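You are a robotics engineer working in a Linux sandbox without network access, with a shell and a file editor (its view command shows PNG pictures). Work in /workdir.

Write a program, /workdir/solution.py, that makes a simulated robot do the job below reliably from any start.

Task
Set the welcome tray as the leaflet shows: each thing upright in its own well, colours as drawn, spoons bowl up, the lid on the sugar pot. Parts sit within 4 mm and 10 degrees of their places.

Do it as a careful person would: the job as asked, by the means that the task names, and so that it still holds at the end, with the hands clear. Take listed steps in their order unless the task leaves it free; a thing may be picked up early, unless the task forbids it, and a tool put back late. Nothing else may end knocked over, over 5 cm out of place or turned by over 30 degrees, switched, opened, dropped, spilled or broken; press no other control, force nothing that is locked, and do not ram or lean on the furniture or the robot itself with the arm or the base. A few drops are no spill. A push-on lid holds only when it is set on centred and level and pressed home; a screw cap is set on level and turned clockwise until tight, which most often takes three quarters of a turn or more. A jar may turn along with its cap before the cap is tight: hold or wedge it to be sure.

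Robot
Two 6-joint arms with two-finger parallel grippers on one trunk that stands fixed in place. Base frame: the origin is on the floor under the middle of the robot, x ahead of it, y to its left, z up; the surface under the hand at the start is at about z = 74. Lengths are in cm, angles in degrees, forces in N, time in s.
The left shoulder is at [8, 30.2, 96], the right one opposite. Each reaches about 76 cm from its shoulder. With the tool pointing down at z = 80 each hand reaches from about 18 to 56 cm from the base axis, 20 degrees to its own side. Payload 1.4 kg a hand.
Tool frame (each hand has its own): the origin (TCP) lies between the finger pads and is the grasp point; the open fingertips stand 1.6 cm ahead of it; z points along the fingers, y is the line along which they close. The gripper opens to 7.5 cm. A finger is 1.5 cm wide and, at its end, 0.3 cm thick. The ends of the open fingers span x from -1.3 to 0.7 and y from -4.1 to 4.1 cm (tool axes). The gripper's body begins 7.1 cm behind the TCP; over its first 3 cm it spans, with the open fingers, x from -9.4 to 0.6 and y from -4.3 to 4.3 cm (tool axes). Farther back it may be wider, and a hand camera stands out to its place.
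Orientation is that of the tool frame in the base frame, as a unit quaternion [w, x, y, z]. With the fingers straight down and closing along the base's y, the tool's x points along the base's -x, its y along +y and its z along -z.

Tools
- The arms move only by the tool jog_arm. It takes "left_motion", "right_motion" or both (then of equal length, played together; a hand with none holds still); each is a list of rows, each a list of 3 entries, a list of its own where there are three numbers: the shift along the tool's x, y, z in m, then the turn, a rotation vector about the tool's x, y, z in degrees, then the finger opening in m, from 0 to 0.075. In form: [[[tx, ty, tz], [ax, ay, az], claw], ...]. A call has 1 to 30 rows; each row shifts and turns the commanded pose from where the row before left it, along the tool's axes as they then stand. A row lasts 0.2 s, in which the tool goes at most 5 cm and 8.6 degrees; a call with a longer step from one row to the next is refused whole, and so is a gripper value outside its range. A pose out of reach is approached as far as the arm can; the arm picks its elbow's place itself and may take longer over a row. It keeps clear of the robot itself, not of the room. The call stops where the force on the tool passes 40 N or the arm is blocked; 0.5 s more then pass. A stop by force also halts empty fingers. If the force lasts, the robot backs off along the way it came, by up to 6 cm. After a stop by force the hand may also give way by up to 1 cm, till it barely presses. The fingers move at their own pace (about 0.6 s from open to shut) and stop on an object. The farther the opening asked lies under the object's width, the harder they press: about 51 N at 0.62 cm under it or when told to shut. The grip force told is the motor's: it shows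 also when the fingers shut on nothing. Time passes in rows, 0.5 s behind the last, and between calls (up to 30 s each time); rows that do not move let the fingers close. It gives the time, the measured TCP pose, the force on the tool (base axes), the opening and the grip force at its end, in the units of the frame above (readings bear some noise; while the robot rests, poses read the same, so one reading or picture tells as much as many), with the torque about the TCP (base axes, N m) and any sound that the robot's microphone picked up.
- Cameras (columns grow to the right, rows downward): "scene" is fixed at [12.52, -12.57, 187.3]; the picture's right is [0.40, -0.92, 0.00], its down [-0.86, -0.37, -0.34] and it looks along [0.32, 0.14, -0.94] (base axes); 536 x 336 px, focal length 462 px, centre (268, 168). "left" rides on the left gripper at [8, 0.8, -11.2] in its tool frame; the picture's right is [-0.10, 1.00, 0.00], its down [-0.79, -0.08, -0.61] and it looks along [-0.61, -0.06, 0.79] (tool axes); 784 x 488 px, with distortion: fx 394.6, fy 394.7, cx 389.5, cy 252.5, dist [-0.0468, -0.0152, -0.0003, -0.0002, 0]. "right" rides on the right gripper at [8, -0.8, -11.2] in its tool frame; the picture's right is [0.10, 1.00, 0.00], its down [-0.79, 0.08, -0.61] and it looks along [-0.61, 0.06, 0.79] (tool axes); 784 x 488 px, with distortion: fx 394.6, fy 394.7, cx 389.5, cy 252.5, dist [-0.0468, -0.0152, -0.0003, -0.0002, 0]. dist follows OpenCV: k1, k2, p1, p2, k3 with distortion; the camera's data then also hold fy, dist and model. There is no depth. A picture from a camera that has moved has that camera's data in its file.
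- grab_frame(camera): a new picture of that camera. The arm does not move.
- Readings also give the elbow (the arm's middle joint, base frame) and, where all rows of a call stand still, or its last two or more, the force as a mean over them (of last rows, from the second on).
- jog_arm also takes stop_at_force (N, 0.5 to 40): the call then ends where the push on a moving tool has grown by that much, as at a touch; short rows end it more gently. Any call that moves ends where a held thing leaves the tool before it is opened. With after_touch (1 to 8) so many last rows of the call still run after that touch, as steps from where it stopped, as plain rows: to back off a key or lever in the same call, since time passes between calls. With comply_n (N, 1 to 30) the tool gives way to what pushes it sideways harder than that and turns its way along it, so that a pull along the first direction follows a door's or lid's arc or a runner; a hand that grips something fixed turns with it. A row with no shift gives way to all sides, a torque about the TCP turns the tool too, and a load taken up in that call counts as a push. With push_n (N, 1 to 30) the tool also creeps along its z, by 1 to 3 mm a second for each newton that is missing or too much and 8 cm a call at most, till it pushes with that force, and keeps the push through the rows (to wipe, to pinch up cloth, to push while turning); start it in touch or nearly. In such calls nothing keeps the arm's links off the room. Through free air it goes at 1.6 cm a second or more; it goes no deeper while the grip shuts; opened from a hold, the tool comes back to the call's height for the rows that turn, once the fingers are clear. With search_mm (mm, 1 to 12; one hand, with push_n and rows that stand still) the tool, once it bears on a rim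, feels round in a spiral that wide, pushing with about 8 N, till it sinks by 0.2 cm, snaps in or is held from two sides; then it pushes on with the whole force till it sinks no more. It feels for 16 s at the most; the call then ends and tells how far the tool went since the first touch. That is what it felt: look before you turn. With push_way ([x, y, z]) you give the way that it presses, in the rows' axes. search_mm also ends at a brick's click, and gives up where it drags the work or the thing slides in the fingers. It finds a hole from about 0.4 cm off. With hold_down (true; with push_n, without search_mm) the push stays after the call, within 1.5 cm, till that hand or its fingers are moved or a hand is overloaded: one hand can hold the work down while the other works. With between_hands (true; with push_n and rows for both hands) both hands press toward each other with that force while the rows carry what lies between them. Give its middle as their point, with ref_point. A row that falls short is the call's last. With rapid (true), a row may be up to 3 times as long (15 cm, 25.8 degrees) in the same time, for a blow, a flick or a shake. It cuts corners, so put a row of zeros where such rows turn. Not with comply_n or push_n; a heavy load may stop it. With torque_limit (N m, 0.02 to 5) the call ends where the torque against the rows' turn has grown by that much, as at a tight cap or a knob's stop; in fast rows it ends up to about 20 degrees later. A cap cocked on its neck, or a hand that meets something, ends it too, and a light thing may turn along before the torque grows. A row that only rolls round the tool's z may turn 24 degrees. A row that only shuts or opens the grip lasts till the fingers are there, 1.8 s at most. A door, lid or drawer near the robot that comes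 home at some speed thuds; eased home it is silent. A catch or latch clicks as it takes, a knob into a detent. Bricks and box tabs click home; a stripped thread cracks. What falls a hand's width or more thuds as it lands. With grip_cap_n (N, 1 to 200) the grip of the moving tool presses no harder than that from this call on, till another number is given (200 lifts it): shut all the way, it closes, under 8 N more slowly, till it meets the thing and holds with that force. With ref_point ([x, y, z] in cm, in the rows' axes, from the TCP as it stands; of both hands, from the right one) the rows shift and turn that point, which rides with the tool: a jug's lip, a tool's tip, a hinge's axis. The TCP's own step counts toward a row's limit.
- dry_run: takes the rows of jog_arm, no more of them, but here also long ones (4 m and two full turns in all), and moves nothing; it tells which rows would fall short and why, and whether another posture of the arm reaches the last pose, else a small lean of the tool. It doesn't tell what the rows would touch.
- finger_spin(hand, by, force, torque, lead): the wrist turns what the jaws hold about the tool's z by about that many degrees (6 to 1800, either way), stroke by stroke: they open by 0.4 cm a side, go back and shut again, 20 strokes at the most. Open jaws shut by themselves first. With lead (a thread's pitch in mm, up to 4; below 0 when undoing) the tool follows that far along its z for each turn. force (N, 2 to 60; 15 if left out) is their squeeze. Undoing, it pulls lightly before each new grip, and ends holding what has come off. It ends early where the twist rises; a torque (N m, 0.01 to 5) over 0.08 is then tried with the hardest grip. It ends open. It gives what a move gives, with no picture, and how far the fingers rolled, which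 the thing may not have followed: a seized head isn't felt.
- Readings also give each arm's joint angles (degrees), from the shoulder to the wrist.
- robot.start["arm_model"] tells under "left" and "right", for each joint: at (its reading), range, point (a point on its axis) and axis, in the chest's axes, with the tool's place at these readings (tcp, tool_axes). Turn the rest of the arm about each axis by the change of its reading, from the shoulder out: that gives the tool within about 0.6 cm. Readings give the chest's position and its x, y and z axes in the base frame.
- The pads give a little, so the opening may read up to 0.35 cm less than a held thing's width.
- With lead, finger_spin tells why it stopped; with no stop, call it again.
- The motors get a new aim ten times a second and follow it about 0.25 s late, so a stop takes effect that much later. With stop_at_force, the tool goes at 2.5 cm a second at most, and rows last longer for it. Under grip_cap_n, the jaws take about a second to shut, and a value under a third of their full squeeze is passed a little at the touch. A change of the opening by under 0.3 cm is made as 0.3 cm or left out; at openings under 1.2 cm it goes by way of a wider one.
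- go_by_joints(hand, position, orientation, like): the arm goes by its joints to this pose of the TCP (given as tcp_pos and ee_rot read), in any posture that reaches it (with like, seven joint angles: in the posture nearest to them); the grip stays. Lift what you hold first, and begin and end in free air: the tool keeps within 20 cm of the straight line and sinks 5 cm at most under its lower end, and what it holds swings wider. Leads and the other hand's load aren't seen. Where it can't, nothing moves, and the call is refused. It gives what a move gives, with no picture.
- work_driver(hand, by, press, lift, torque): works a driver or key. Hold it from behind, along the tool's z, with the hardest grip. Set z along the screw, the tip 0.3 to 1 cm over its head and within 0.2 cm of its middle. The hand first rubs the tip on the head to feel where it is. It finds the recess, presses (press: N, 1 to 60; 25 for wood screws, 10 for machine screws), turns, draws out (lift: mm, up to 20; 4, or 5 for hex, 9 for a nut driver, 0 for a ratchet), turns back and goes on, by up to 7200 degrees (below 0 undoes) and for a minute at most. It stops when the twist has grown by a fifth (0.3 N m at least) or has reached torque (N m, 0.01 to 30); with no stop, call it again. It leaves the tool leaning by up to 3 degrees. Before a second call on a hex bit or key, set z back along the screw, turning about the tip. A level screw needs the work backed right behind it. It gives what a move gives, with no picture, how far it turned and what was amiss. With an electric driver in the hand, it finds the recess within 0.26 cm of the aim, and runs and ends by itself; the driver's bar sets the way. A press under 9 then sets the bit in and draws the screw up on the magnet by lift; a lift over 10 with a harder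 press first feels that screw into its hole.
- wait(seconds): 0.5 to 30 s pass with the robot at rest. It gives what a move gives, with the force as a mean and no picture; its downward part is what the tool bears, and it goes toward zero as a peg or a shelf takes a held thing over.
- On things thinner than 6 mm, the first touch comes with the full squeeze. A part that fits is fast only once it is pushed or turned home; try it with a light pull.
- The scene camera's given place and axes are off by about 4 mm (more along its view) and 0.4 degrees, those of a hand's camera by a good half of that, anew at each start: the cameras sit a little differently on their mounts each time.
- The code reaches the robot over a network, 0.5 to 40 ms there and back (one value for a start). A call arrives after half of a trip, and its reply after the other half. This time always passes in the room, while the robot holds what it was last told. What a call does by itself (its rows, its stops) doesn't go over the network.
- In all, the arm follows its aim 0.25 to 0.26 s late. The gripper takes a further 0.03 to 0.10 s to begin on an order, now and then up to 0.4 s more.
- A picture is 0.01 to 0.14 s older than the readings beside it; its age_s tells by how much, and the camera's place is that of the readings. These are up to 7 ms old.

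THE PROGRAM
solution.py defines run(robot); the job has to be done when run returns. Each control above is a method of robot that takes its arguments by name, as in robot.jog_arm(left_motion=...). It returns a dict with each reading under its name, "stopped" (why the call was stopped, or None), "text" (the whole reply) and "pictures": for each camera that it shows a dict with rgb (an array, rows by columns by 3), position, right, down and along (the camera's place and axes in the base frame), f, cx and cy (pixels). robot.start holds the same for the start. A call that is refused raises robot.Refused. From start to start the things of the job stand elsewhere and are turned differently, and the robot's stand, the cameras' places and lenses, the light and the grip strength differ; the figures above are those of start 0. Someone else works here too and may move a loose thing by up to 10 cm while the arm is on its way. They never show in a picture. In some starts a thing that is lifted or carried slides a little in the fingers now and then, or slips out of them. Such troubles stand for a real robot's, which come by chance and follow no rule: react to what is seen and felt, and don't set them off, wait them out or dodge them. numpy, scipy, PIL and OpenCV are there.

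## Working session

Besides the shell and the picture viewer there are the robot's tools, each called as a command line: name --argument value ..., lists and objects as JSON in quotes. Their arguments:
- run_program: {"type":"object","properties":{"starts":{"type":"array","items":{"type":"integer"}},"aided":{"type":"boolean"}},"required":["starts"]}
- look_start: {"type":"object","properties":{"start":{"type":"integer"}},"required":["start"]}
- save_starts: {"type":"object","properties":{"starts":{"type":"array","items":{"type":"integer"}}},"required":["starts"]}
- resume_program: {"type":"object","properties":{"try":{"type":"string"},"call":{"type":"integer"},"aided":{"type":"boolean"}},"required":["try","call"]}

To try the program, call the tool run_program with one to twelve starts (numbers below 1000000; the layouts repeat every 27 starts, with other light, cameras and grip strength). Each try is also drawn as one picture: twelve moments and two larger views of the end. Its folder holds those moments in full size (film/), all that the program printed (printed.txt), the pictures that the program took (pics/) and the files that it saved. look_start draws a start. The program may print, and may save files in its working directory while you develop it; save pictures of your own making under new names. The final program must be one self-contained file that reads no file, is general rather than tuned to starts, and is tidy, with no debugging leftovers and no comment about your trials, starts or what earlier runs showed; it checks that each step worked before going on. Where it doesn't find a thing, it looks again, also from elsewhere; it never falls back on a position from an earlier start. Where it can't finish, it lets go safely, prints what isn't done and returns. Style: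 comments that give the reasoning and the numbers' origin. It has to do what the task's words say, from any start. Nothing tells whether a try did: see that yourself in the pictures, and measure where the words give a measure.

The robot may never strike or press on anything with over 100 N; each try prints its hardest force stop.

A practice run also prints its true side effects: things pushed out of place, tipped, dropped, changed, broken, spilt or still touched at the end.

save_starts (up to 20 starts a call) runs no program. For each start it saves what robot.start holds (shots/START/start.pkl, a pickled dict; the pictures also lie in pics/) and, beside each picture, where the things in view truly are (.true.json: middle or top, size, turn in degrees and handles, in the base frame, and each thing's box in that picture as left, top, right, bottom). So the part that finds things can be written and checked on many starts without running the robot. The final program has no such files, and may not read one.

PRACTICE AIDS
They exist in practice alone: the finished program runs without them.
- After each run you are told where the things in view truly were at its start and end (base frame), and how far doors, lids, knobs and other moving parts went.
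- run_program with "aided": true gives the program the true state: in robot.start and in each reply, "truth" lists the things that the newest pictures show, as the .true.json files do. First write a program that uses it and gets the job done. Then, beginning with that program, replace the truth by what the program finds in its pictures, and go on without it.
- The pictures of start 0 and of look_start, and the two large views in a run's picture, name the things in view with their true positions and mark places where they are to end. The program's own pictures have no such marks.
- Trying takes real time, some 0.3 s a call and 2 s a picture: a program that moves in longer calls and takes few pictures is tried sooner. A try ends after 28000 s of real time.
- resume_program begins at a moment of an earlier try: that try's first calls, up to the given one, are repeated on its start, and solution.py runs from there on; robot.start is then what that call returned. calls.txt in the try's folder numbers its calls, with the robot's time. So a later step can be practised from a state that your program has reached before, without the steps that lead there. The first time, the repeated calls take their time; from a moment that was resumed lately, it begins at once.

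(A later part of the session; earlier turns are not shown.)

View /tmp/a.png

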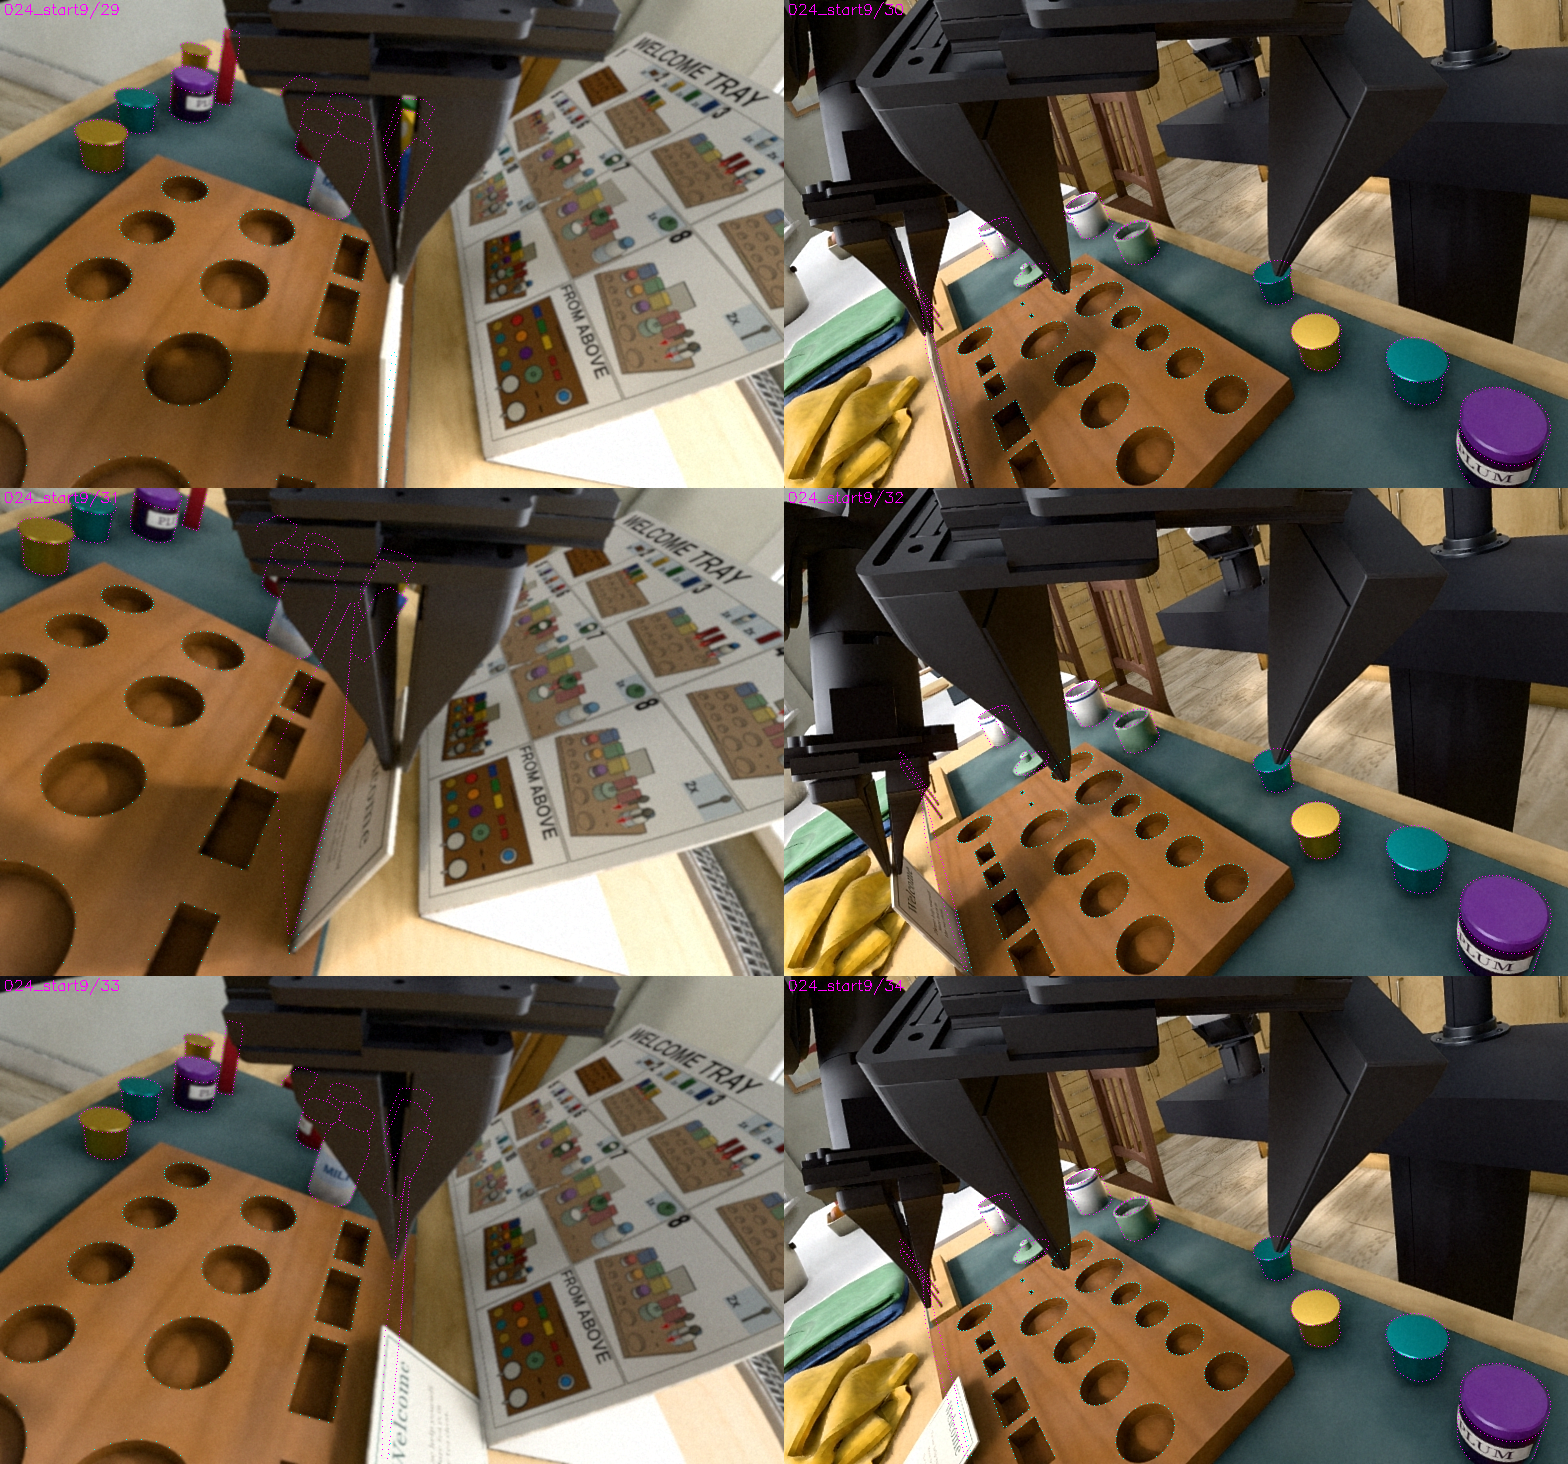

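```bash
cd /workdir; wc -l src/*.py; cat src/10_geometry.py src/20_world.py
```

```text
   196 src/10_geometry.py
   179 src/20_world.py
    80 src/22_colours.py
    97 src/25_kinds.py
   245 src/30_camera.py
   322 src/40_things.py
   387 src/50_arm.py
   219 src/55_plan.py
   608 src/60_job.py
  2333 total
"""Sets the welcome tray as its leaflet shows.

The tray is the measuring standard: its wells have a known layout, so every picture that shows
some of it tells where the hand's camera truly is.  These sightings calibrate each arm while it
works.  Things are found by colour and measured by fitting their outlines.  A planner chooses a
grip that suits both the place where a thing stands and its well; where there is none (the thing
lies on its side, or only the other arm reaches the well) it sets the thing down on the mat first.

Lengths are in cm and angles in degrees.  Poses are 4 x 4 matrices in the tray's frame: origin
under the tray's middle, axes and heights as in the base frame.  A small displacement is six
numbers: a shift, then a rotation vector about the pose's own origin, both along the tray's axes.
"""
import copy
import functools
import itertools

import cv2
import numpy as np
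from scipy.spatial import ConvexHull
from scipy.spatial.transform import Rotation

X, Y, Z = np.eye(3)


class Trouble(Exception):
    """A step did not work; the caller looks again and tries anew."""


# ---------------------------------------------------------------------------------- geometry

def turn(axis, angle):
    """Pose (or array of poses) that turns about a unit axis."""
    a = np.radians(np.asarray(angle, float))[..., None, None]
    k = np.zeros((4, 4))
    k[:3, :3] = skew(axis)
    return np.eye(4) + np.sin(a) * k + (1 - np.cos(a)) * (k @ k)


def shift(x=0.0, y=0.0, z=0.0):
    """Pose (or array of poses) that only shifts."""
    p = np.stack(np.broadcast_arrays(x, y, z), -1)
    m = np.tile(np.eye(4), p.shape[:-1] + (1, 1))
    m[..., :3, 3] = p
    return m


def skew(v):
    return np.array([[0, -v[2], v[1]], [v[2], 0, -v[0]], [-v[1], v[0], 0.0]])


def inv(m):
    return np.linalg.inv(m)


def apply(m, points):
    return points @ np.swapaxes(m[..., :3, :3], -1, -2) + (m[..., None, :3, 3] if m.ndim > 2 else m[:3, 3])


def unit(v):
    return v / (np.linalg.norm(v, axis=-1, keepdims=True) + 1e-12)


def angle_between(a, b):
    return np.degrees(np.arccos(np.clip((unit(a) * unit(b)).sum(-1), -1, 1)))


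def nudge(m, step):
    """The pose after a small displacement."""
    out = np.eye(4)
    out[:3, :3] = cv2.Rodrigues(np.radians(step[3:]))[0] @ m[:3, :3]
    out[:3, 3] = m[:3, 3] + step[:3]
    return out


def between(a, b):
    """The displacement that leads from pose a to pose b."""
    spin = Rotation.from_matrix(b[:3, :3] @ a[:3, :3].T).as_rotvec(degrees=True)
    return np.r_[b[:3, 3] - a[:3, 3], spin]


def lever(arm):
    """Maps a displacement about one point to the same displacement about a point `arm` from it."""
    m = np.eye(6)
    m[:3, 3:] = -skew(arm) * np.radians(1)
    return m


def spread(cm, degrees):
    """Covariance of a displacement; each argument is one number or one per axis."""
    return np.diag(np.r_[np.broadcast_to(cm, 3), np.broadcast_to(degrees, 3)] ** 2.0)


def grid(*axes):
    """All combinations of the given values, one row each."""
    return np.stack([a.ravel() for a in np.meshgrid(*axes, indexing="ij")], -1).astype(float)


class Solid:
    """A convex body, given by its corners."""

    def __init__(self, corners, colour=None):
        self.corners = np.asarray(corners, float)
        self.hull = ConvexHull(self.corners)
        self.planes = np.unique(self.hull.equations.round(5), axis=0)
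        self.colour = colour

    def depth(self, points):
        """How far points lie inside; outside, it is no less than minus their distance."""
        return -(points @ self.planes[:, :3].T + self.planes[:, 3]).max(-1)

    def hides(self, pose, eye, points, grow=0.0):
        """Which points lie behind this body, seen from the eye."""
        back = inv(pose)
        eye, rays = apply(back, eye), (points - eye) @ back[:3, :3].T
        slope = rays @ self.planes[:, :3].T
        room = grow - self.planes[:, :3] @ eye - self.planes[:, 3]
        with np.errstate(divide="ignore", invalid="ignore"):
            reach = room / slope
        enter = np.where(slope < 0, reach, 0).max(1)
        leave = np.where(slope >= 0, reach, 1).min(1)
        return (enter < leave) & (enter < 1)


def block(x, y, z, colour=None):
    return Solid(grid(x, y, z), colour)


def lathe(profile, colour=None):
    """A round body from (radius, height) pairs; 32 sides stay within 0.15 mm of a circle."""
    a = np.linspace(0, 2 * np.pi, 32, endpoint=False)
    return Solid(np.vstack([np.c_[r * np.cos(a), r * np.sin(a), np.full(32, z)] for r, z in profile]), colour)


# -------------------------------------------------------------------------------- kinematics
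# Link lengths and ranges are those of robot.start["arm_model"].  The joints are counted here
# the same way for both arms: swing (to the left), shoulder, elbow, wrist pitch, wrist side
# swing (to the left) and roll; with all of them at zero the tool points straight ahead.

SIDE = {"left": 1, "right": -1}
UPPER_ARM, FOREARM, ELBOW_OFFSET, WRIST, HAND, CRANK = 26.4, 24.5, 6.0, 7.4, 16.63, 4.4
REACH = UPPER_ARM + np.hypot(FOREARM, ELBOW_OFFSET)
# The elbow is kept 21 degrees from straight (which is at -76): there a few millimetres of
# reach make several degrees, also at the wrist, which therefore keeps 3 degrees from its stop.
JOINT_LOW = np.array([-125.0, -85, -55, -88, -85, -118])
JOINT_HIGH = np.array([125.0, 116, 84, 85, 85, 118])
TOOL_AT_ZERO = shift(HAND, 0, -CRANK) @ turn(Y, 90)


def forward(q):
    """Frames of the six joints and the tool, in the frame of the arm's foot."""
    q = np.moveaxis(np.asarray(q, float), -1, 0)
    frames = [turn(Z, q[0])]
    for offset, axis, angle in (((2, 0, 0), Y, q[1]), ((0, 0, UPPER_ARM), Y, q[2]),
                                ((FOREARM, 0, ELBOW_OFFSET), Y, q[3]), ((WRIST, 0, 0), Z, q[4]),
                                ((0, 0, 0), X, q[5])):
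        frames.append(frames[-1] @ shift(*offset) @ turn(axis, angle))
    return frames + [frames[-1] @ TOOL_AT_ZERO]


def bend_arm(out, up):
    """Shoulder and elbow angles that bring the wrist so far out and up; NaN beyond reach."""
    lower = REACH - UPPER_ARM
    with np.errstate(invalid="ignore"):
        bend = np.arccos((out ** 2 + up ** 2 - UPPER_ARM ** 2 - lower ** 2) / (2 * UPPER_ARM * lower))
    shoulder = np.arctan2(out, up) - np.arctan2(lower * np.sin(bend), UPPER_ARM + lower * np.cos(bend))
    return np.degrees(shoulder), np.degrees(bend + np.arctan2(ELBOW_OFFSET, FOREARM)) - 90


def inverse(tool):
    """Joint angles for tool poses in the frame of the arm's foot; NaN beyond reach."""
    x, z = tool[..., :3, 0], tool[..., :3, 2]
    w = tool[..., :3, 3] - HAND * z - CRANK * x
    swing = np.arctan2(w[..., 1], w[..., 0])
    out = np.stack([np.cos(swing), np.sin(swing), 0 * swing], -1)
    pitch = np.arctan2(-z[..., 2], (z * out).sum(-1))
    side = np.arcsin(np.clip((z * np.cross(Z, out)).sum(-1), -1, 1))
    shoulder, elbow = bend_arm((w * out).sum(-1) - 2 - WRIST * np.cos(pitch), w[..., 2] + WRIST * np.sin(pitch))
    unrolled = -np.sin(pitch)[..., None] * out - np.cos(pitch)[..., None] * Z
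    roll = np.arctan2((x * np.cross(z, unrolled)).sum(-1), (x * unrolled).sum(-1))
    swing, pitch, side, roll = np.degrees([swing, pitch, side, roll])
    return np.stack([swing, shoulder, elbow, pitch - shoulder - elbow, side, roll], -1)


def to_column(q):
    """Joint angles as swing, wrist out, wrist up, tool pitch, side swing, roll: good for paths."""
    q = np.moveaxis(np.asarray(q, float), -1, 0)
    a, b = np.radians(q[1]), np.radians(q[1] + q[2])
    out = UPPER_ARM * np.sin(a) + FOREARM * np.cos(b) + ELBOW_OFFSET * np.sin(b)
    up = UPPER_ARM * np.cos(a) - FOREARM * np.sin(b) + ELBOW_OFFSET * np.cos(b)
    return np.stack([q[0], out, up, q[1] + q[2] + q[3], q[4], q[5]], -1)


def from_column(c):
    c = np.moveaxis(np.asarray(c, float), -1, 0)
    shoulder, elbow = bend_arm(c[1], c[2])
    return np.stack([c[0], shoulder, elbow, c[3] - shoulder - elbow, c[4], c[5]], -1)


# ------------------------------------------------------------------------- the fixed furniture
# All of it is measured from pictures, in the tray's frame.

TABLE_Z, MAT_Z, TRAY_Z, RACK_Z = 74.0, 75.2, 77.4, 77.2
TRAY = ((-11.3, 11.3), (-18.0, 18.0))
MAT = ((-21.1, 11.0), (-42.9, 42.9))
RACK = ((7.4, 11.0), (-42.0, -20.5))
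TABLE = ((-25.5, 14.0), (-57.0, 57.0))               # the part of it where things may lie
FURNITURE = [block(*TRAY, (MAT_Z, TRAY_Z)), block(*MAT, (TABLE_Z, MAT_Z)), block(*RACK, (MAT_Z, RACK_Z))]
CLOTHS = ((14.0, 40.0), (-60.0, -2.0), 79.5)         # the duster and the shirts behind the mat
LEAFLET = np.array([0.866, 0.0, -0.5, 25.3])         # it leans back by 30 degrees and stands behind this plane
LEAFLET_SPAN = (-3.0, 48.0)
PLATFORM = ((-9.0, 15.6), (-42.0, 42.0), 85.2)       # the arms' common foot plate, in the base frame

# The wells in the leaflet's order: x, y, depth, then the radius, or half the length along x and along y.
WELLS = {
    "blue tea": (6.05, 14.2, 1.6, 1.2, 2.4), "green tea": (6.05, 8.4, 1.6, 1.2, 2.4), "yellow tea": (6.05, 2.6, 1.6, 1.2, 2.4),
    "shortbread 1": (6.05, -3.6, 1.6, 0.9, 1.6), "shortbread 2": (6.05, -8.0, 1.6, 0.9, 1.6), "milk": (6.05, -14.2, 1.6, 2.2),
    "card": (10.25, 2.0, 0.9, 0.16, 4.6),
    "red jam": (-0.75, 14.2, 1.4, 2.1), "orange jam": (-0.75, 8.0, 1.4, 2.1), "purple jam": (-0.75, 1.8, 1.4, 2.1),
    "pot": (-0.15, -5.4, 1.2, 2.7), "spoon 1": (-0.55, -11.4, 1.8, 0.2, 0.48), "spoon 2": (-0.55, -15.4, 1.8, 0.2, 0.48),
    "gold capsule 1": (-7.55, 15.2, 1.2, 1.63), "teal capsule 1": (-7.55, 10.2, 1.2, 1.63),
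    "gold capsule 2": (-7.55, 5.2, 1.2, 1.63), "teal capsule 2": (-7.55, 0.2, 1.2, 1.63),
    "cup 1": (-7.35, -5.8, 1.2, 2.92), "cup 2": (-7.35, -14.0, 1.2, 2.92),
}
# The rack's slots, in which the spoons and the card stand at first.
SLOTS = {"spoon 3": (9.27, -22.75, 1.6, 0.2, 0.48), "spoon 4": (9.27, -27.55, 1.6, 0.2, 0.48), "card 2": (9.07, -36.75, 1.6, 0.16, 4.6)}
STEPS = [step for well in WELLS for step in ((well, "lid") if well == "pot" else (well,))]

# Where a thing stands when it is seated, and how deep below the rim.  The cups' handles point to
# the robot.  The lid's plug reaches 0.7 cm into the pot, which is 4 cm high.
SEATS = {name: (shift(x, y, rim - depth) @ turn(Z, 180 * ("cup" in name)), depth)
         for holes, rim in ((WELLS, TRAY_Z), (SLOTS, RACK_Z)) for name, (x, y, depth, *_) in holes.items()}
SEATS["lid"] = (SEATS["pot"][0] @ shift(z=4.0 - 0.7), 0.7)


def sort_of(seat):
    return seat.rstrip(" 1234")


def inside(points, area, margin=0.0):
    (x0, x1), (y0, y1) = area[:2]
    x, y = points[..., 0], points[..., 1]
    return (x > x0 - margin) & (x < x1 + margin) & (y > y0 - margin) & (y < y1 + margin)


def height_maps():
    """The furniture's height for each millimetre of the table: with the holes closed, and open.

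    The holes are made 2.5 mm wider all round, so that a roughly known thing still sinks in.
    """
    xs, ys = (np.arange(low + 0.05, high, 0.1) for low, high in TABLE)
    points = grid(xs, ys).reshape(len(xs), len(ys), 2)
    tops = np.select([inside(points, TRAY), inside(points, RACK), inside(points, MAT)], [TRAY_Z, RACK_Z, MAT_Z], TABLE_Z)
    floors = tops.copy()
    for x, y, depth, *size in [*WELLS.values(), *SLOTS.values()]:
        off = abs(points - (x, y))
        floors[((off - size).max(-1) if len(size) == 2 else np.linalg.norm(off, axis=-1) - size[0]) < 0.25] -= depth
    return tops, floors


TOPS, FLOORS = height_maps()


def ground_height(points, heights=FLOORS):
    i, j = (np.clip((points[..., k] - TABLE[k][0]) * 10, 0, heights.shape[k] - 1).astype(int) for k in (0, 1))
    return heights[i, j]


def landmark_edges():
    """Points on the wells' rims and the furniture's outlines.

    A row holds the point, the outward direction, how the colour changes going inward, and when
    the point is on the outline: 0 always, 1 if its side faces the camera, -1 if it faces away.
    """
    # A change of hue alone is not mistaken for the edge of a shadow.
    darker, redder = unit(np.array([[-1.0, -1, -1], [1, -0.2, -0.8]]))
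    rows = []

    def sides(xs, ys, heights, changes, pitch):
        corners = np.array([(xs[0], ys[0]), (xs[0], ys[1]), (xs[1], ys[1]), (xs[1], ys[0]), (xs[0], ys[0])])
        for a, b, outward, change in zip(corners, corners[1:], (-X, Y, X, -Y), changes):
            count = int(np.ceil(np.linalg.norm(b - a) / pitch))
            for t, (z, when) in itertools.product((np.arange(count) + 0.5) / count, heights):
                if change is not None:
                    rows.append(np.r_[a + (b - a) * t, z, outward, change, when])

    for x, y, _, *size in WELLS.values():
        if len(size) == 1:
            for a in np.linspace(0, 2 * np.pi, 28, endpoint=False):
                outward = np.array([np.cos(a), np.sin(a), 0])
                rows.append(np.r_[(x, y, TRAY_Z) + size[0] * outward, outward, darker, 0])
        else:
            sides((x - size[0], x + size[0]), (y - size[1], y + size[1]), [(TRAY_Z, 0)], [darker] * 4, 0.6)
    sides(*TRAY, [(TRAY_Z, -1), (MAT_Z + 0.15, 1)], [redder, redder, darker, redder], 0.8)      # its shadow hides the foot
    sides(*MAT, [(MAT_Z, -1), (TABLE_Z, 1)], [-redder] * 4, 1.0)
    sides(*RACK, [(RACK_Z, -1), (MAT_Z + 0.15, 1)], [redder, redder, None, None], 1.0)
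    return np.array(rows)


LANDMARKS = landmark_edges()


# ------------------------------------------------------------------------------------ the hand
# A finger as the cameras show it: at each z of the tool, the x of its back edge and its
# thickness.  Its front edge is straight.

FINGER = np.array([(1.6, -0.4, 0.3), (0.0, -1.75, 0.5), (-1.45, -2.7, 0.7), (-3.2, -3.8, 1.45), (-4.4, -6.3, 2.1),
                   (-5.0, -9.6, 2.4), (-6.5, -9.6, 2.7)])
FINGER_FRONT = 0.7
FULLY_OPEN = 7.5
# Its silhouette in its own hand's camera: x, distance from the pad's face, z.
FINGER_OUTLINE = np.array([(-3.76, 0, -3.2), (-1.72, 0, 0.02), (-0.46, 0, 1.4), (0.6, 0, 1.42), (0.6, 0.28, 1.42),
                           (0.75, 0.66, -1.45), (0.75, 1.56, -3.6)])


def finger_pieces(width):
    """The corners of convex pieces that make up both fingers."""
    return [np.array([(x, side * (width / 2 + y), z) for z, back, thick in FINGER[k:k + 2]
                      for x in (back, FINGER_FRONT) for y in (0, thick)])
            for side in (1, -1) for k in range(len(FINGER) - 1)]


def shut_hand():
    """Balls (x, y, z, radius, finger) that cover the hand: points on the fingers, larger ones behind."""
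    balls = []
    for z in (1.6, 0.8, 0.0, -0.7, -1.45, -2.3, -3.2, -4.4, -5.0):
        back, thick = (np.interp(-z, -FINGER[:, 0], FINGER[:, k]) for k in (1, 2))
        for x in np.linspace(back, FINGER_FRONT, int(np.ceil((FINGER_FRONT - back) / 1.7)) + 1):
            balls += [(x, side * y, z, 0, side) for side in (1, -1) for y in (0, thick)]
    balls += [(x, y, -7.5, 1.2, 0) for x in (-8.6, -6, -3, -0.4) for y in (-3.6, -1.2, 1.2, 3.6)]      # slide rail
    balls += [(-8.3, 0, -9.6, 1.9, 0)] + [(-CRANK, 0, z, 3.0, 0) for z in (-11, -14, -17)]            # motors
    balls += [(x, 0, -12, 0.9, 0) for x in (0, 1.5, 3, 4.5, 6)]                                        # camera rod
    balls += [(8.3, y, -12, 1.8, 0) for y in (-0.8, 0.8)]                                              # camera
    return np.array(balls, float)


SHUT_HAND = shut_hand()


def hand_balls(width):
    """The hand's balls (x, y, z, radius) at an opening, or at each of an array of openings."""
    return SHUT_HAND[:, :4] + np.asarray(width)[..., None, None] / 2 * SHUT_HAND[:, 4:] * (0, 1, 0, 0)


class Obstacles:
    """The room as upright prisms with rounded corners, so that straight up is always free."""

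    def __init__(self, prisms):
        """A prism is x, y, heading, half length, half width, rounding radius, top."""
        self.prisms = np.array(prisms, float).reshape(-1, 7)

    def distance(self, points):
        """From each point to the nearest prism or the leaflet, up to 5 cm; negative inside."""
        flat = points.reshape(-1, 3).astype(np.float32)
        near = np.maximum(-(flat @ LEAFLET[:3] + LEAFLET[3]),
                          np.maximum(LEAFLET_SPAN[0] - flat[:, 1], flat[:, 1] - LEAFLET_SPAN[1]))
        near = np.minimum(near, flat[:, 2] - TABLE_Z)
        for x, y, heading, a, b, radius, top in self.prisms.tolist():
            size = np.hypot(a, b) + radius + 5
            i = np.nonzero((flat[:, 2] < top + 5) & (abs(flat[:, 0] - x) < size) & (abs(flat[:, 1] - y) < size))[0]
            dx, dy, dz = (flat[i] - np.float32([x, y, top])).T
            c, s = np.cos(np.radians(heading)), np.sin(np.radians(heading))
            u, v = abs(c * dx + s * dy) - a, abs(c * dy - s * dx) - b
            side = np.hypot(np.maximum(u, 0), np.maximum(v, 0)) + np.minimum(np.maximum(u, v), 0) - radius
            gap = np.hypot(np.maximum(side, 0), np.maximum(dz, 0)) + np.minimum(np.maximum(side, dz), 0)
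            near[i] = np.minimum(near[i], gap)
        return np.minimum(near, 5).reshape(points.shape[:-1])

    def clearance(self, poses, balls):
        """The least room (up to 2 cm or more) around balls that ride on each of the poses."""
        return (self.distance(apply(poses, balls[..., :3])) - balls[..., 3]).min(-1)


def prism(xs, ys, top, frame=np.eye(4)):
    x, y, _ = apply(frame, np.array([np.mean(xs), np.mean(ys), 0]))
    return (x, y, np.degrees(np.arctan2(frame[1, 0], frame[0, 0])), np.ptp(xs) / 2, np.ptp(ys) / 2, 0, top)
```

```bash
cd /workdir; cat src/25_kinds.py src/30_camera.py
```

```text
# --------------------------------------------------------------------------- the sorts of things

class Kind:
    """The shape and colours of one sort of thing.  Its origin is under its middle, x is its front."""

    def __init__(self, solids, marks=(), rests=(), symmetry=0, rims=()):
        """`marks` are (colour, test of points) pairs, `rests` the ways to lie beside standing upright.

        `symmetry` is how often it looks the same in a full turn about its z; 0 stands for round.
        `rims` are the radii of circles that show on its top.
        """
        self.solids, self.rests, self.symmetry = solids, [np.eye(4), *rests], symmetry
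        self.hull = Solid(np.vstack([s.corners for s in solids]))
        self.height = self.hull.corners[:, 2].max()
        self.middle = np.array([0, 0, self.height / 2])
        self.stands = np.ptp(self.hull.corners[:, 0]) > 1          # a flatter thing falls over
        self.size = np.linalg.norm(self.hull.corners - self.middle, axis=1).max()
        self.outlined = solids + [lathe([(r, self.height + 0.03), (r, self.height + 0.04)], solids[0].colour) for r in rims]

        # Points on the surface, from a sequence that spreads any number of the first ones evenly.
        faces = np.vstack([s.corners[s.hull.simplices] for s in solids])
        owner = np.concatenate([np.full(len(s.hull.simplices), k) for k, s in enumerate(solids)])
        normals = np.vstack([s.hull.equations[:, :3] for s in solids])
        order = np.lexsort((np.arctan2(normals[:, 1], normals[:, 0]).round(2), normals[:, 2].round(1), owner))
        faces, owner, normals = faces[order], owner[order], normals[order]
        sides = faces[:, 1:] - faces[:, :1]
        area = np.cumsum(np.linalg.norm(np.cross(sides[:, 0], sides[:, 1]), axis=1)) / 2
        draws = (0.5 + np.arange(SKIN)[:, None] * np.array([0.618034, 0.414214, 0.732051])) % 1
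        k, uv = np.searchsorted(area, draws[:, 0] * area[-1]), draws[:, 1:]
        uv = np.where(uv.sum(1, keepdims=True) > 1, 1 - uv, uv)
        self.points = faces[k, 0] + (uv[..., None] * sides[k]).sum(1)
        self.areas = normals[k] * area[-1] / SKIN
        self.colours = np.array([COLOURS.index(s.colour) for s in solids])[owner[k]]
        for colour, test in marks:
            self.colours[test(*self.points.T)] = COLOURS.index(colour)
        self.bare = np.ones((len(SIGHTS), SKIN), bool)        # from which sides no other solid hides a point
        for (j, solid), (row, sight) in itertools.product(enumerate(solids * (len(solids) > 1)), zip(self.bare, SIGHTS)):
            row[owner[k] != j] &= ~solid.hides(np.eye(4), 100 * sight, self.points[owner[k] != j], 0.01)
        corners = self.hull.corners[self.hull.hull.vertices]
        self.bumpers = np.vstack([corners[::1 if len(corners) < 30 else 2], self.points[:120]])


SKIN = 1200
SIGHTS = np.array([turn(Z, 137.5 * k)[:3, :3] @ (np.sqrt(1 - z * z), 0, z) for k, z in enumerate(np.linspace(-1, 1, 200))])
ON_FACE, ON_SIDE, ON_HEAD = turn(Y, 90), turn(X, 90), turn(X, 180)


def carton(depth, width, height, colour, dot_z, dot_radius):
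    """The white dot on both faces tells the top from the bottom."""
    dot = ("white", lambda x, y, z: np.hypot(y, z - dot_z) < dot_radius)
    return Kind([block((-depth / 2, depth / 2), (-width / 2, width / 2), (0, height), colour)], [dot],
                [ON_FACE, ON_SIDE, ON_HEAD], 2)


def jar(colour):
    return Kind([lathe([(1.8, 0), (1.97, 0.2), (1.97, 3.3), (1.8, 3.5)], colour + " jam"),
                 lathe([(2.0, 3.5), (2.0, 4.3), (1.9, 4.4)], colour)], rests=[ON_FACE, ON_HEAD])


def capsule(colour):
    return Kind([lathe([(1.25, 0), (1.42, 0.17), (1.55, 2.88)], colour), lathe([(1.8, 2.88), (1.8, 3.0)], colour)],
                rests=[turn(Y, 84), ON_HEAD])


def oval(half_x, half_y, low, high, colour):
    a, b = np.radians(grid(np.arange(0, 360, 30), np.arange(-90, 91, 22.5))).T
    return Solid(np.c_[half_x * np.cos(b) * np.cos(a), half_y * np.cos(b) * np.sin(a),
                       (low + high + (high - low) * np.sin(b)) / 2], colour)


def slab(corners, thickness, colour):
    """A plate with these (x, z) corners."""
    return Solid([(x, side * thickness / 2, z) for x, z in corners for side in (1, -1)], colour)


HANDLE = Kind([slab(corners, 0.55, "white") for corners in (
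    [(2.85, 4.3), (2.85, 4.85), (4.4, 4.85), (4.4, 4.3)], [(4.4, 1.8), (4.4, 4.85), (4.95, 4.3), (4.95, 2.35)],
    [(2.85, 1.8), (2.85, 2.35), (4.4, 2.35), (4.4, 1.8)])])
KINDS = {
    **{colour + " tea": carton(2.2, 4.6, 6.4, colour, 4.95, 0.85) for colour in ("blue", "green", "yellow")},
    "shortbread": carton(1.6, 3.0, 7.6, "red", 6.35, 0.58),
    "milk": Kind([lathe([(1.9, 0), (2.1, 0.25), (2.1, 5.9), (1.8, 6.9), (1.3, 7.6)], "white"),
                  lathe([(1.42, 8.05), (1.42, 9.1), (1.35, 9.2)], "sky")], rests=[ON_FACE]),
    "card": Kind([block((-0.1, 0.1), (-4.5, 4.5), (0, 10.5), "paper")], rests=[ON_FACE], symmetry=1),
    **{colour + " jam": jar(colour) for colour in ("red", "orange", "purple")},
    "pot": Kind([lathe([(2.4, 0), (2.6, 0.2), (2.6, 3.9), (2.5, 4.0)], "celadon")],
                [("sugar", lambda x, y, z: (z > 3.9) & (np.hypot(x, y) < 2.2))], [ON_FACE], rims=(2.2,)),
    "lid": Kind([lathe([(2.05, 0), (2.05, 0.7)], "celadon"), lathe([(2.6, 0.7), (2.6, 1.0), (0.7, 1.45)], "celadon"),
                 lathe([(0.65, 1.45), (0.65, 2.55), (0.5, 2.7)], "celadon")], rests=[turn(Y, 140)]),
    "spoon": Kind([block((-0.1, 0.1), (-0.4, 0.4), (0, 7.6), "steel"), oval(0.25, 1.1, 7.3, 10.7, "steel")],
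                  rests=[ON_FACE], symmetry=1),
    **{colour + " capsule": capsule(colour) for colour in ("gold", "teal")},
    "cup": Kind([lathe([(2.65, 0), (2.85, 0.25), (2.85, 5.7), (2.8, 5.8)], "white"), *HANDLE.solids],
                rests=[turn(X, 90) @ turn(Z, a) for a in (-35, 90, 215)] + [ON_HEAD], symmetry=1, rims=(2.62,)),
}


# ----------------------------------------------------------------------------------- pictures

def camera_pose(picture):
    m = np.eye(4)
    m[:3] = np.c_[picture["right"], picture["down"], picture["along"], picture["position"]]
    return m


class Lens:
    def __init__(self, picture):
        self.focal = np.array([picture["f"], picture.get("fy", picture["f"])])
        self.centre = np.array([picture["cx"], picture["cy"]])
        self.dist = picture.get("dist", np.zeros(5))
        self.shape = picture["rgb"].shape[:2]

    def rays(self, stride):
        """The direction, in the camera's frame, of every so-many-th pixel."""
        v, u = np.mgrid[stride // 2:self.shape[0]:stride, stride // 2:self.shape[1]:stride]
        pixels = np.stack([u, v], -1)
        rays = np.dstack([(pixels - self.centre) / self.focal, np.ones(u.shape)])
        for _ in range(5):
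            rays[..., :2] += (pixels - self.project(rays)) / self.focal
        return rays

    def project(self, points):
        """Pixels of points in the camera's frame; those beside or behind it land off the picture."""
        depth = np.maximum(points[..., 2], 0.01)
        x, y = points[..., 0] / depth, points[..., 1] / depth
        k1, k2, p1, p2 = self.dist[:4]
        r2 = np.minimum(x * x + y * y, 2.5)
        gain = 1 + k1 * r2 + k2 * r2 * r2
        bent = np.stack([x * gain + 2 * p1 * x * y + p2 * (r2 + 2 * x * x),
                         y * gain + p1 * (r2 + 2 * y * y) + 2 * p2 * x * y], -1)
        return np.clip(bent * self.focal + self.centre, -5000, 5000)

    def free_mask(self, mount=None, width=None, margin=4):
        """Pixels clear of the picture's border, of the hand's body and, given their opening, of the fingers."""
        free = np.zeros(self.shape, np.uint8)
        free[1:-1, 1:-1] = 1
        if mount is not None:
            back = inv(mount)
            for corners in finger_pieces(width) if width is not None else ():
                cv2.fillConvexPoly(free, cv2.convexHull(self.project(apply(back, corners)).astype(np.int32)), 0)
            free[int(self.project(apply(back, np.array([FINGER_FRONT, 0, -5.0])))[1]):] = 0
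        return cv2.erode(free, np.ones((2 * margin + 1,) * 2, np.uint8)) > 0


def lookup(image, pixels):
    """The image's values at the nearest pixels; its border stands for all that lies outside."""
    u = np.clip(np.rint(pixels[..., 0]), 0, image.shape[1] - 1).astype(int)
    v = np.clip(np.rint(pixels[..., 1]), 0, image.shape[0] - 1).astype(int)
    return image[v, u]


def sample(image, pixels):
    """The image's values, interpolated, on a two-dimensional array of pixel positions."""
    return cv2.remap(image, pixels.astype(np.float32), None, cv2.INTER_LINEAR, borderMode=cv2.BORDER_REPLICATE)


class View:
    """A picture with the pose of its camera."""

    def __init__(self, picture, pose):
        self.lens = Lens(picture)
        self.rgb = picture["rgb"]
        self.free = self.lens.free_mask()       # the pixels that are not taken up by the robot
        self.with_fingers = self.free           # the same and those that show its fingers
        self.pose = pose
        self.codes = None

    @property
    def eye(self):
        return self.pose[:3, 3]

    def project(self, points):
        return self.lens.project((points - self.eye) @ self.pose[:3, :3])

    def sees(self, points, blockers=()):
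        """Which points are in the picture and behind none of the (solid, pose, margin) blockers."""
        seen = lookup(self.free, self.project(points))
        for solid, pose, grow in blockers:
            if seen.any():
                seen[seen] = ~solid.hides(pose, self.eye, points[seen], grow)
        return seen

    def classify(self, mat_rgb):
        """Codes each pixel by its colour and the ground behind it.

        The colours are balanced on the mat; `mat_rgb` is how that looked in the camera's last
        picture, and how it looks now is given back.
        """
        rays = self.lens.rays(4) @ self.pose[:3, :3].T
        ground = np.full(rays.shape[:2], 3, np.uint8)
        for label, area, z in ((1, TABLE, TABLE_Z), (0, MAT, MAT_Z), (1, RACK, RACK_Z), (2, TRAY, MAT_Z), (2, TRAY, TRAY_Z)):
            ground[inside(self.eye + rays * (self.eye[2] - z) / np.maximum(-rays[..., 2:], 0.01), area)] = label
        seen = self.rgb[2::4, 2::4][(ground == 0) & self.free[2::4, 2::4]]
        if mat_rgb is not None:
            seen = seen[abs(features(seen) - features(mat_rgb)).max(1) < 0.5]
        if len(seen) > 600 or mat_rgb is None:
            mat_rgb = np.median(seen, 0) if len(seen) else MAT_RGB
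        # A bright mat may be its sheen as well as the exposure, so brightness is only half evened out.
        balance = ((features(MAT_RGB) - features(mat_rgb)) * (1, 1, 0.5)).astype(np.float32)
        steps = squash(features(cv2.GaussianBlur(self.rgb, (3, 3), 0)) + balance) * LEVELS
        cell = np.ravel_multi_index(tuple(np.moveaxis(steps.astype(int), -1, 0)), LEVELS, mode="clip")
        ground = cv2.resize(ground, self.rgb.shape[1::-1], interpolation=cv2.INTER_NEAREST).astype(np.int32)
        self.codes = (ground * CELLS + cell).astype(np.int32)
        return mat_rgb

    def beside(self, bodies):
        """Which pixels show none of these convex bodies, given as (corners, margin)."""
        mask = np.ones(self.lens.shape, np.uint8)
        for corners, grow in bodies:
            corners = (corners - self.eye) @ self.pose[:3, :3]
            if corners[:, 2].min() > 1:
                hull = cv2.convexHull(self.lens.project(corners).astype(np.int32))
                cv2.fillConvexPoly(mask, hull, 0)
                cv2.polylines(mask, [hull], True, 0, 1 + int(max(grow, 0) * 2 * self.lens.focal[0] / corners[:, 2].mean()))
        return mask > 0

    def without(self, blockers):
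        """A copy in which the pixels that show the robot or these (solid, pose, margin) blockers tell no colour."""
        masked = copy.copy(self)
        clear = self.beside((apply(pose, solid.corners), grow) for solid, pose, grow in blockers)
        masked.codes = np.where(self.free & clear, self.codes, np.int32(BLANK))
        return masked

    def evidence(self, colours, pixels):
        return EVIDENCE[colours, lookup(self.codes, pixels)]

    def edges(self, points, along, outward, span, strength):
        """Looks for an edge within `span` pixels across each point of an outline.

        strength(change, spots) rates the relative change of colour, going inward, at each spot.
        Gives each edge's pixel, its direction across, and a weight that is 0 where there is none.
        """
        pixels = self.project(points)
        tangent = unit(self.project(points + 0.01 * along) - pixels)
        across = np.c_[-tangent[:, 1], tangent[:, 0]]
        across *= np.sign(((self.project(points + 0.01 * outward) - pixels) * across).sum(1))[:, None]
        pitch = 0.5 if span < 8 else 1.0
        steps = np.arange(-span - 2 * pitch, span + 2.1 * pitch, pitch)
        spots = pixels[:, None] + steps[:, None] * across[:, None]
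        colour = sum(sample(self.rgb, spots + k * tangent[:, None]).astype(np.float32) for k in (-1.5, 0, 1.5)) / 3
        # 10 grey levels keep the grain of dark parts from counting as a large relative change.
        change = (colour[:, :-2] - colour[:, 2:]) / (2 * pitch) / (colour.mean(1, keepdims=True) + 10)
        rating, steps = strength(change, spots[:, 1:-1], across), steps[1:-1]
        rating = rating * lookup(self.free, spots[:, 1:-1])
        peak = (rating[:, 1:-1] >= rating[:, :-2]) & (rating[:, 1:-1] >= rating[:, 2:])
        k = np.argmax(rating[:, 1:-1] * peak * np.exp(-0.5 * (steps[1:-1] / span) ** 2), 1) + 1
        rows = np.arange(len(k))
        before, best, after = rating[rows, k - 1], rating[rows, k], rating[rows, k + 1]
        offset = steps[k] + pitch * np.clip(0.5 * (before - after) / np.minimum(before - 2 * best + after, -1e-6), -1, 1)
        weight = np.clip((best - 0.025) / 0.08, 0, 1) * peak[rows, k - 1]
        return pixels + offset[:, None] * across, across, weight

    def linearise(self, points, centre, found, across):
        """How far the points project from the edges found, and how that changes if they move together."""
        pixels = self.project(points)
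        slope = np.stack([((self.project(points + 0.001 * axis) - pixels) * across).sum(1) for axis in (X, Y, Z)], 1) * 1000
        return ((pixels - found) * across).sum(1), np.c_[slope, np.cross(points - centre, slope) * np.radians(1)]


def robust(miss, weight, span):
    """Weights (1 / pixel squared) that fade for edges far off.

    Neighbouring points err together, so each counts as a third of a measurement.
    """
    sigma = max(span / 3.5, 0.6)
    return weight / (1 + (miss / sigma) ** 2) ** 2 / sigma ** 2 / 3


def narrowing(span):
    """Search widths, in pixels, from a first one down to the finest."""
    spans = [span]
    while spans[-1] > 3:
        spans.append(spans[-1] * 0.72)
    return spans + [2.5]


def align(view, guess, doubt, blockers, tries=1):
    """Sets the view's pose so that the furniture's edges fit its picture.

    `guess` and its covariance `doubt` are what was known before.  With several tries the fit also
    starts from poses scattered accordingly.  Gives the information matrix of the picture alone and
    how many edge points fit, as a count and as a share of those in sight.
    """
    view.pose = guess
    points, outward, change, when = np.split(LANDMARKS, [3, 6, 9], axis=1)
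    facing = np.sign(((view.eye - points) * outward).sum(1))
    keep = (when[:, 0] == 0) | (when[:, 0] == facing)
    for solid, pose, grow in blockers:
        keep[keep] = ~solid.hides(pose, view.eye, points[keep], grow)
    points, outward, change = points[keep], outward[keep], change[keep]
    firm = inv(doubt)
    wobble = np.sqrt(np.trace(doubt[:3, :3])) / 25 + np.radians(np.sqrt(np.trace(doubt[3:, 3:])))
    first_span = np.clip(1.5 * view.lens.focal[0] * wobble, 5, 20)
    scatter = np.random.default_rng(0).multivariate_normal(np.zeros(6), doubt, tries)
    scatter[0] = 0
    best = (0, 0.0, guess, np.zeros((6, 6)))
    for step in scatter:
        view.pose = nudge(guess, step)
        for span in narrowing(first_span):
            i = view.sees(points)
            if i.sum() < 12:
                break
            found, across, weight = view.edges(points[i], np.cross(Z, outward[i]), outward[i], span,
                                               lambda c, *_: (c * change[i, None]).sum(-1))
            miss, slope = view.linearise(points[i], view.eye, found, across)
            w = robust(miss, weight, span)
            information = slope.T * w @ slope
            pull = slope.T * w @ miss - firm @ between(guess, view.pose)
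            view.pose = nudge(view.pose, np.linalg.solve(information + firm, pull))
        else:
            fits = (abs(miss) < 1) & (weight > 0.1)
            if fits.sum() > best[0]:
                best = (fits.sum(), fits.mean(), view.pose, information)
    view.pose = best[2]
    return best[3], best[0], best[1]


def find_tray(picture):
    """The base frame's pose in the tray's frame, from the scene camera; None if the tray is hidden."""
    view = View(picture, camera_pose(picture))
    # Seen from above at one pixel a centimetre, the mat is bluish, the tray and the table reddish.
    xs, ys = np.arange(-5.0, 100), np.arange(-100.0, 100)
    pixels = view.project(grid(xs, ys, [MAT_Z + 1])).reshape(len(xs), len(ys), 2)
    colour = sample(view.rgb, pixels).astype(np.float32)
    redness = np.clip((colour[..., 0] - colour[..., 2]) / (colour[..., 0] + colour[..., 2] + 30), -0.15, 0.15)
    plan = grid(np.arange(-25.0, 16), np.arange(-48.0, 49))
    pattern = np.where(inside(plan, MAT) & ~inside(plan, TRAY) & ~inside(plan, RACK), -1, 1).reshape(41, 97)
    match = cv2.matchTemplate(redness * lookup(view.free, pixels), (pattern - pattern.mean()).astype(np.float32), cv2.TM_CCORR)
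    i, j = np.unravel_index(match.argmax(), match.shape)
    base = shift(-25 - xs[i], -48 - ys[j])
    guess = base @ camera_pose(picture)
    # The camera is off by 0.4 cm and 0.4 degrees; the tray's place and heading are still rough.
    carry = lever(guess[:3, 3] - (0, 0, TRAY_Z))
    rough = carry @ spread((1.5, 1.5, 0.01), (0.01, 0.01, 2)) @ carry.T
    doubt = rough + spread(0.4, 0.4)
    _, count, _ = align(view, guess, doubt, [(solid, np.eye(4), -0.1) for solid in FURNITURE], tries=30)
    if count < 150:
        return None
    step = inv(carry) @ rough @ inv(doubt) @ between(guess, view.pose)
    return shift(step[0], step[1]) @ turn(Z, step[5]) @ base
```

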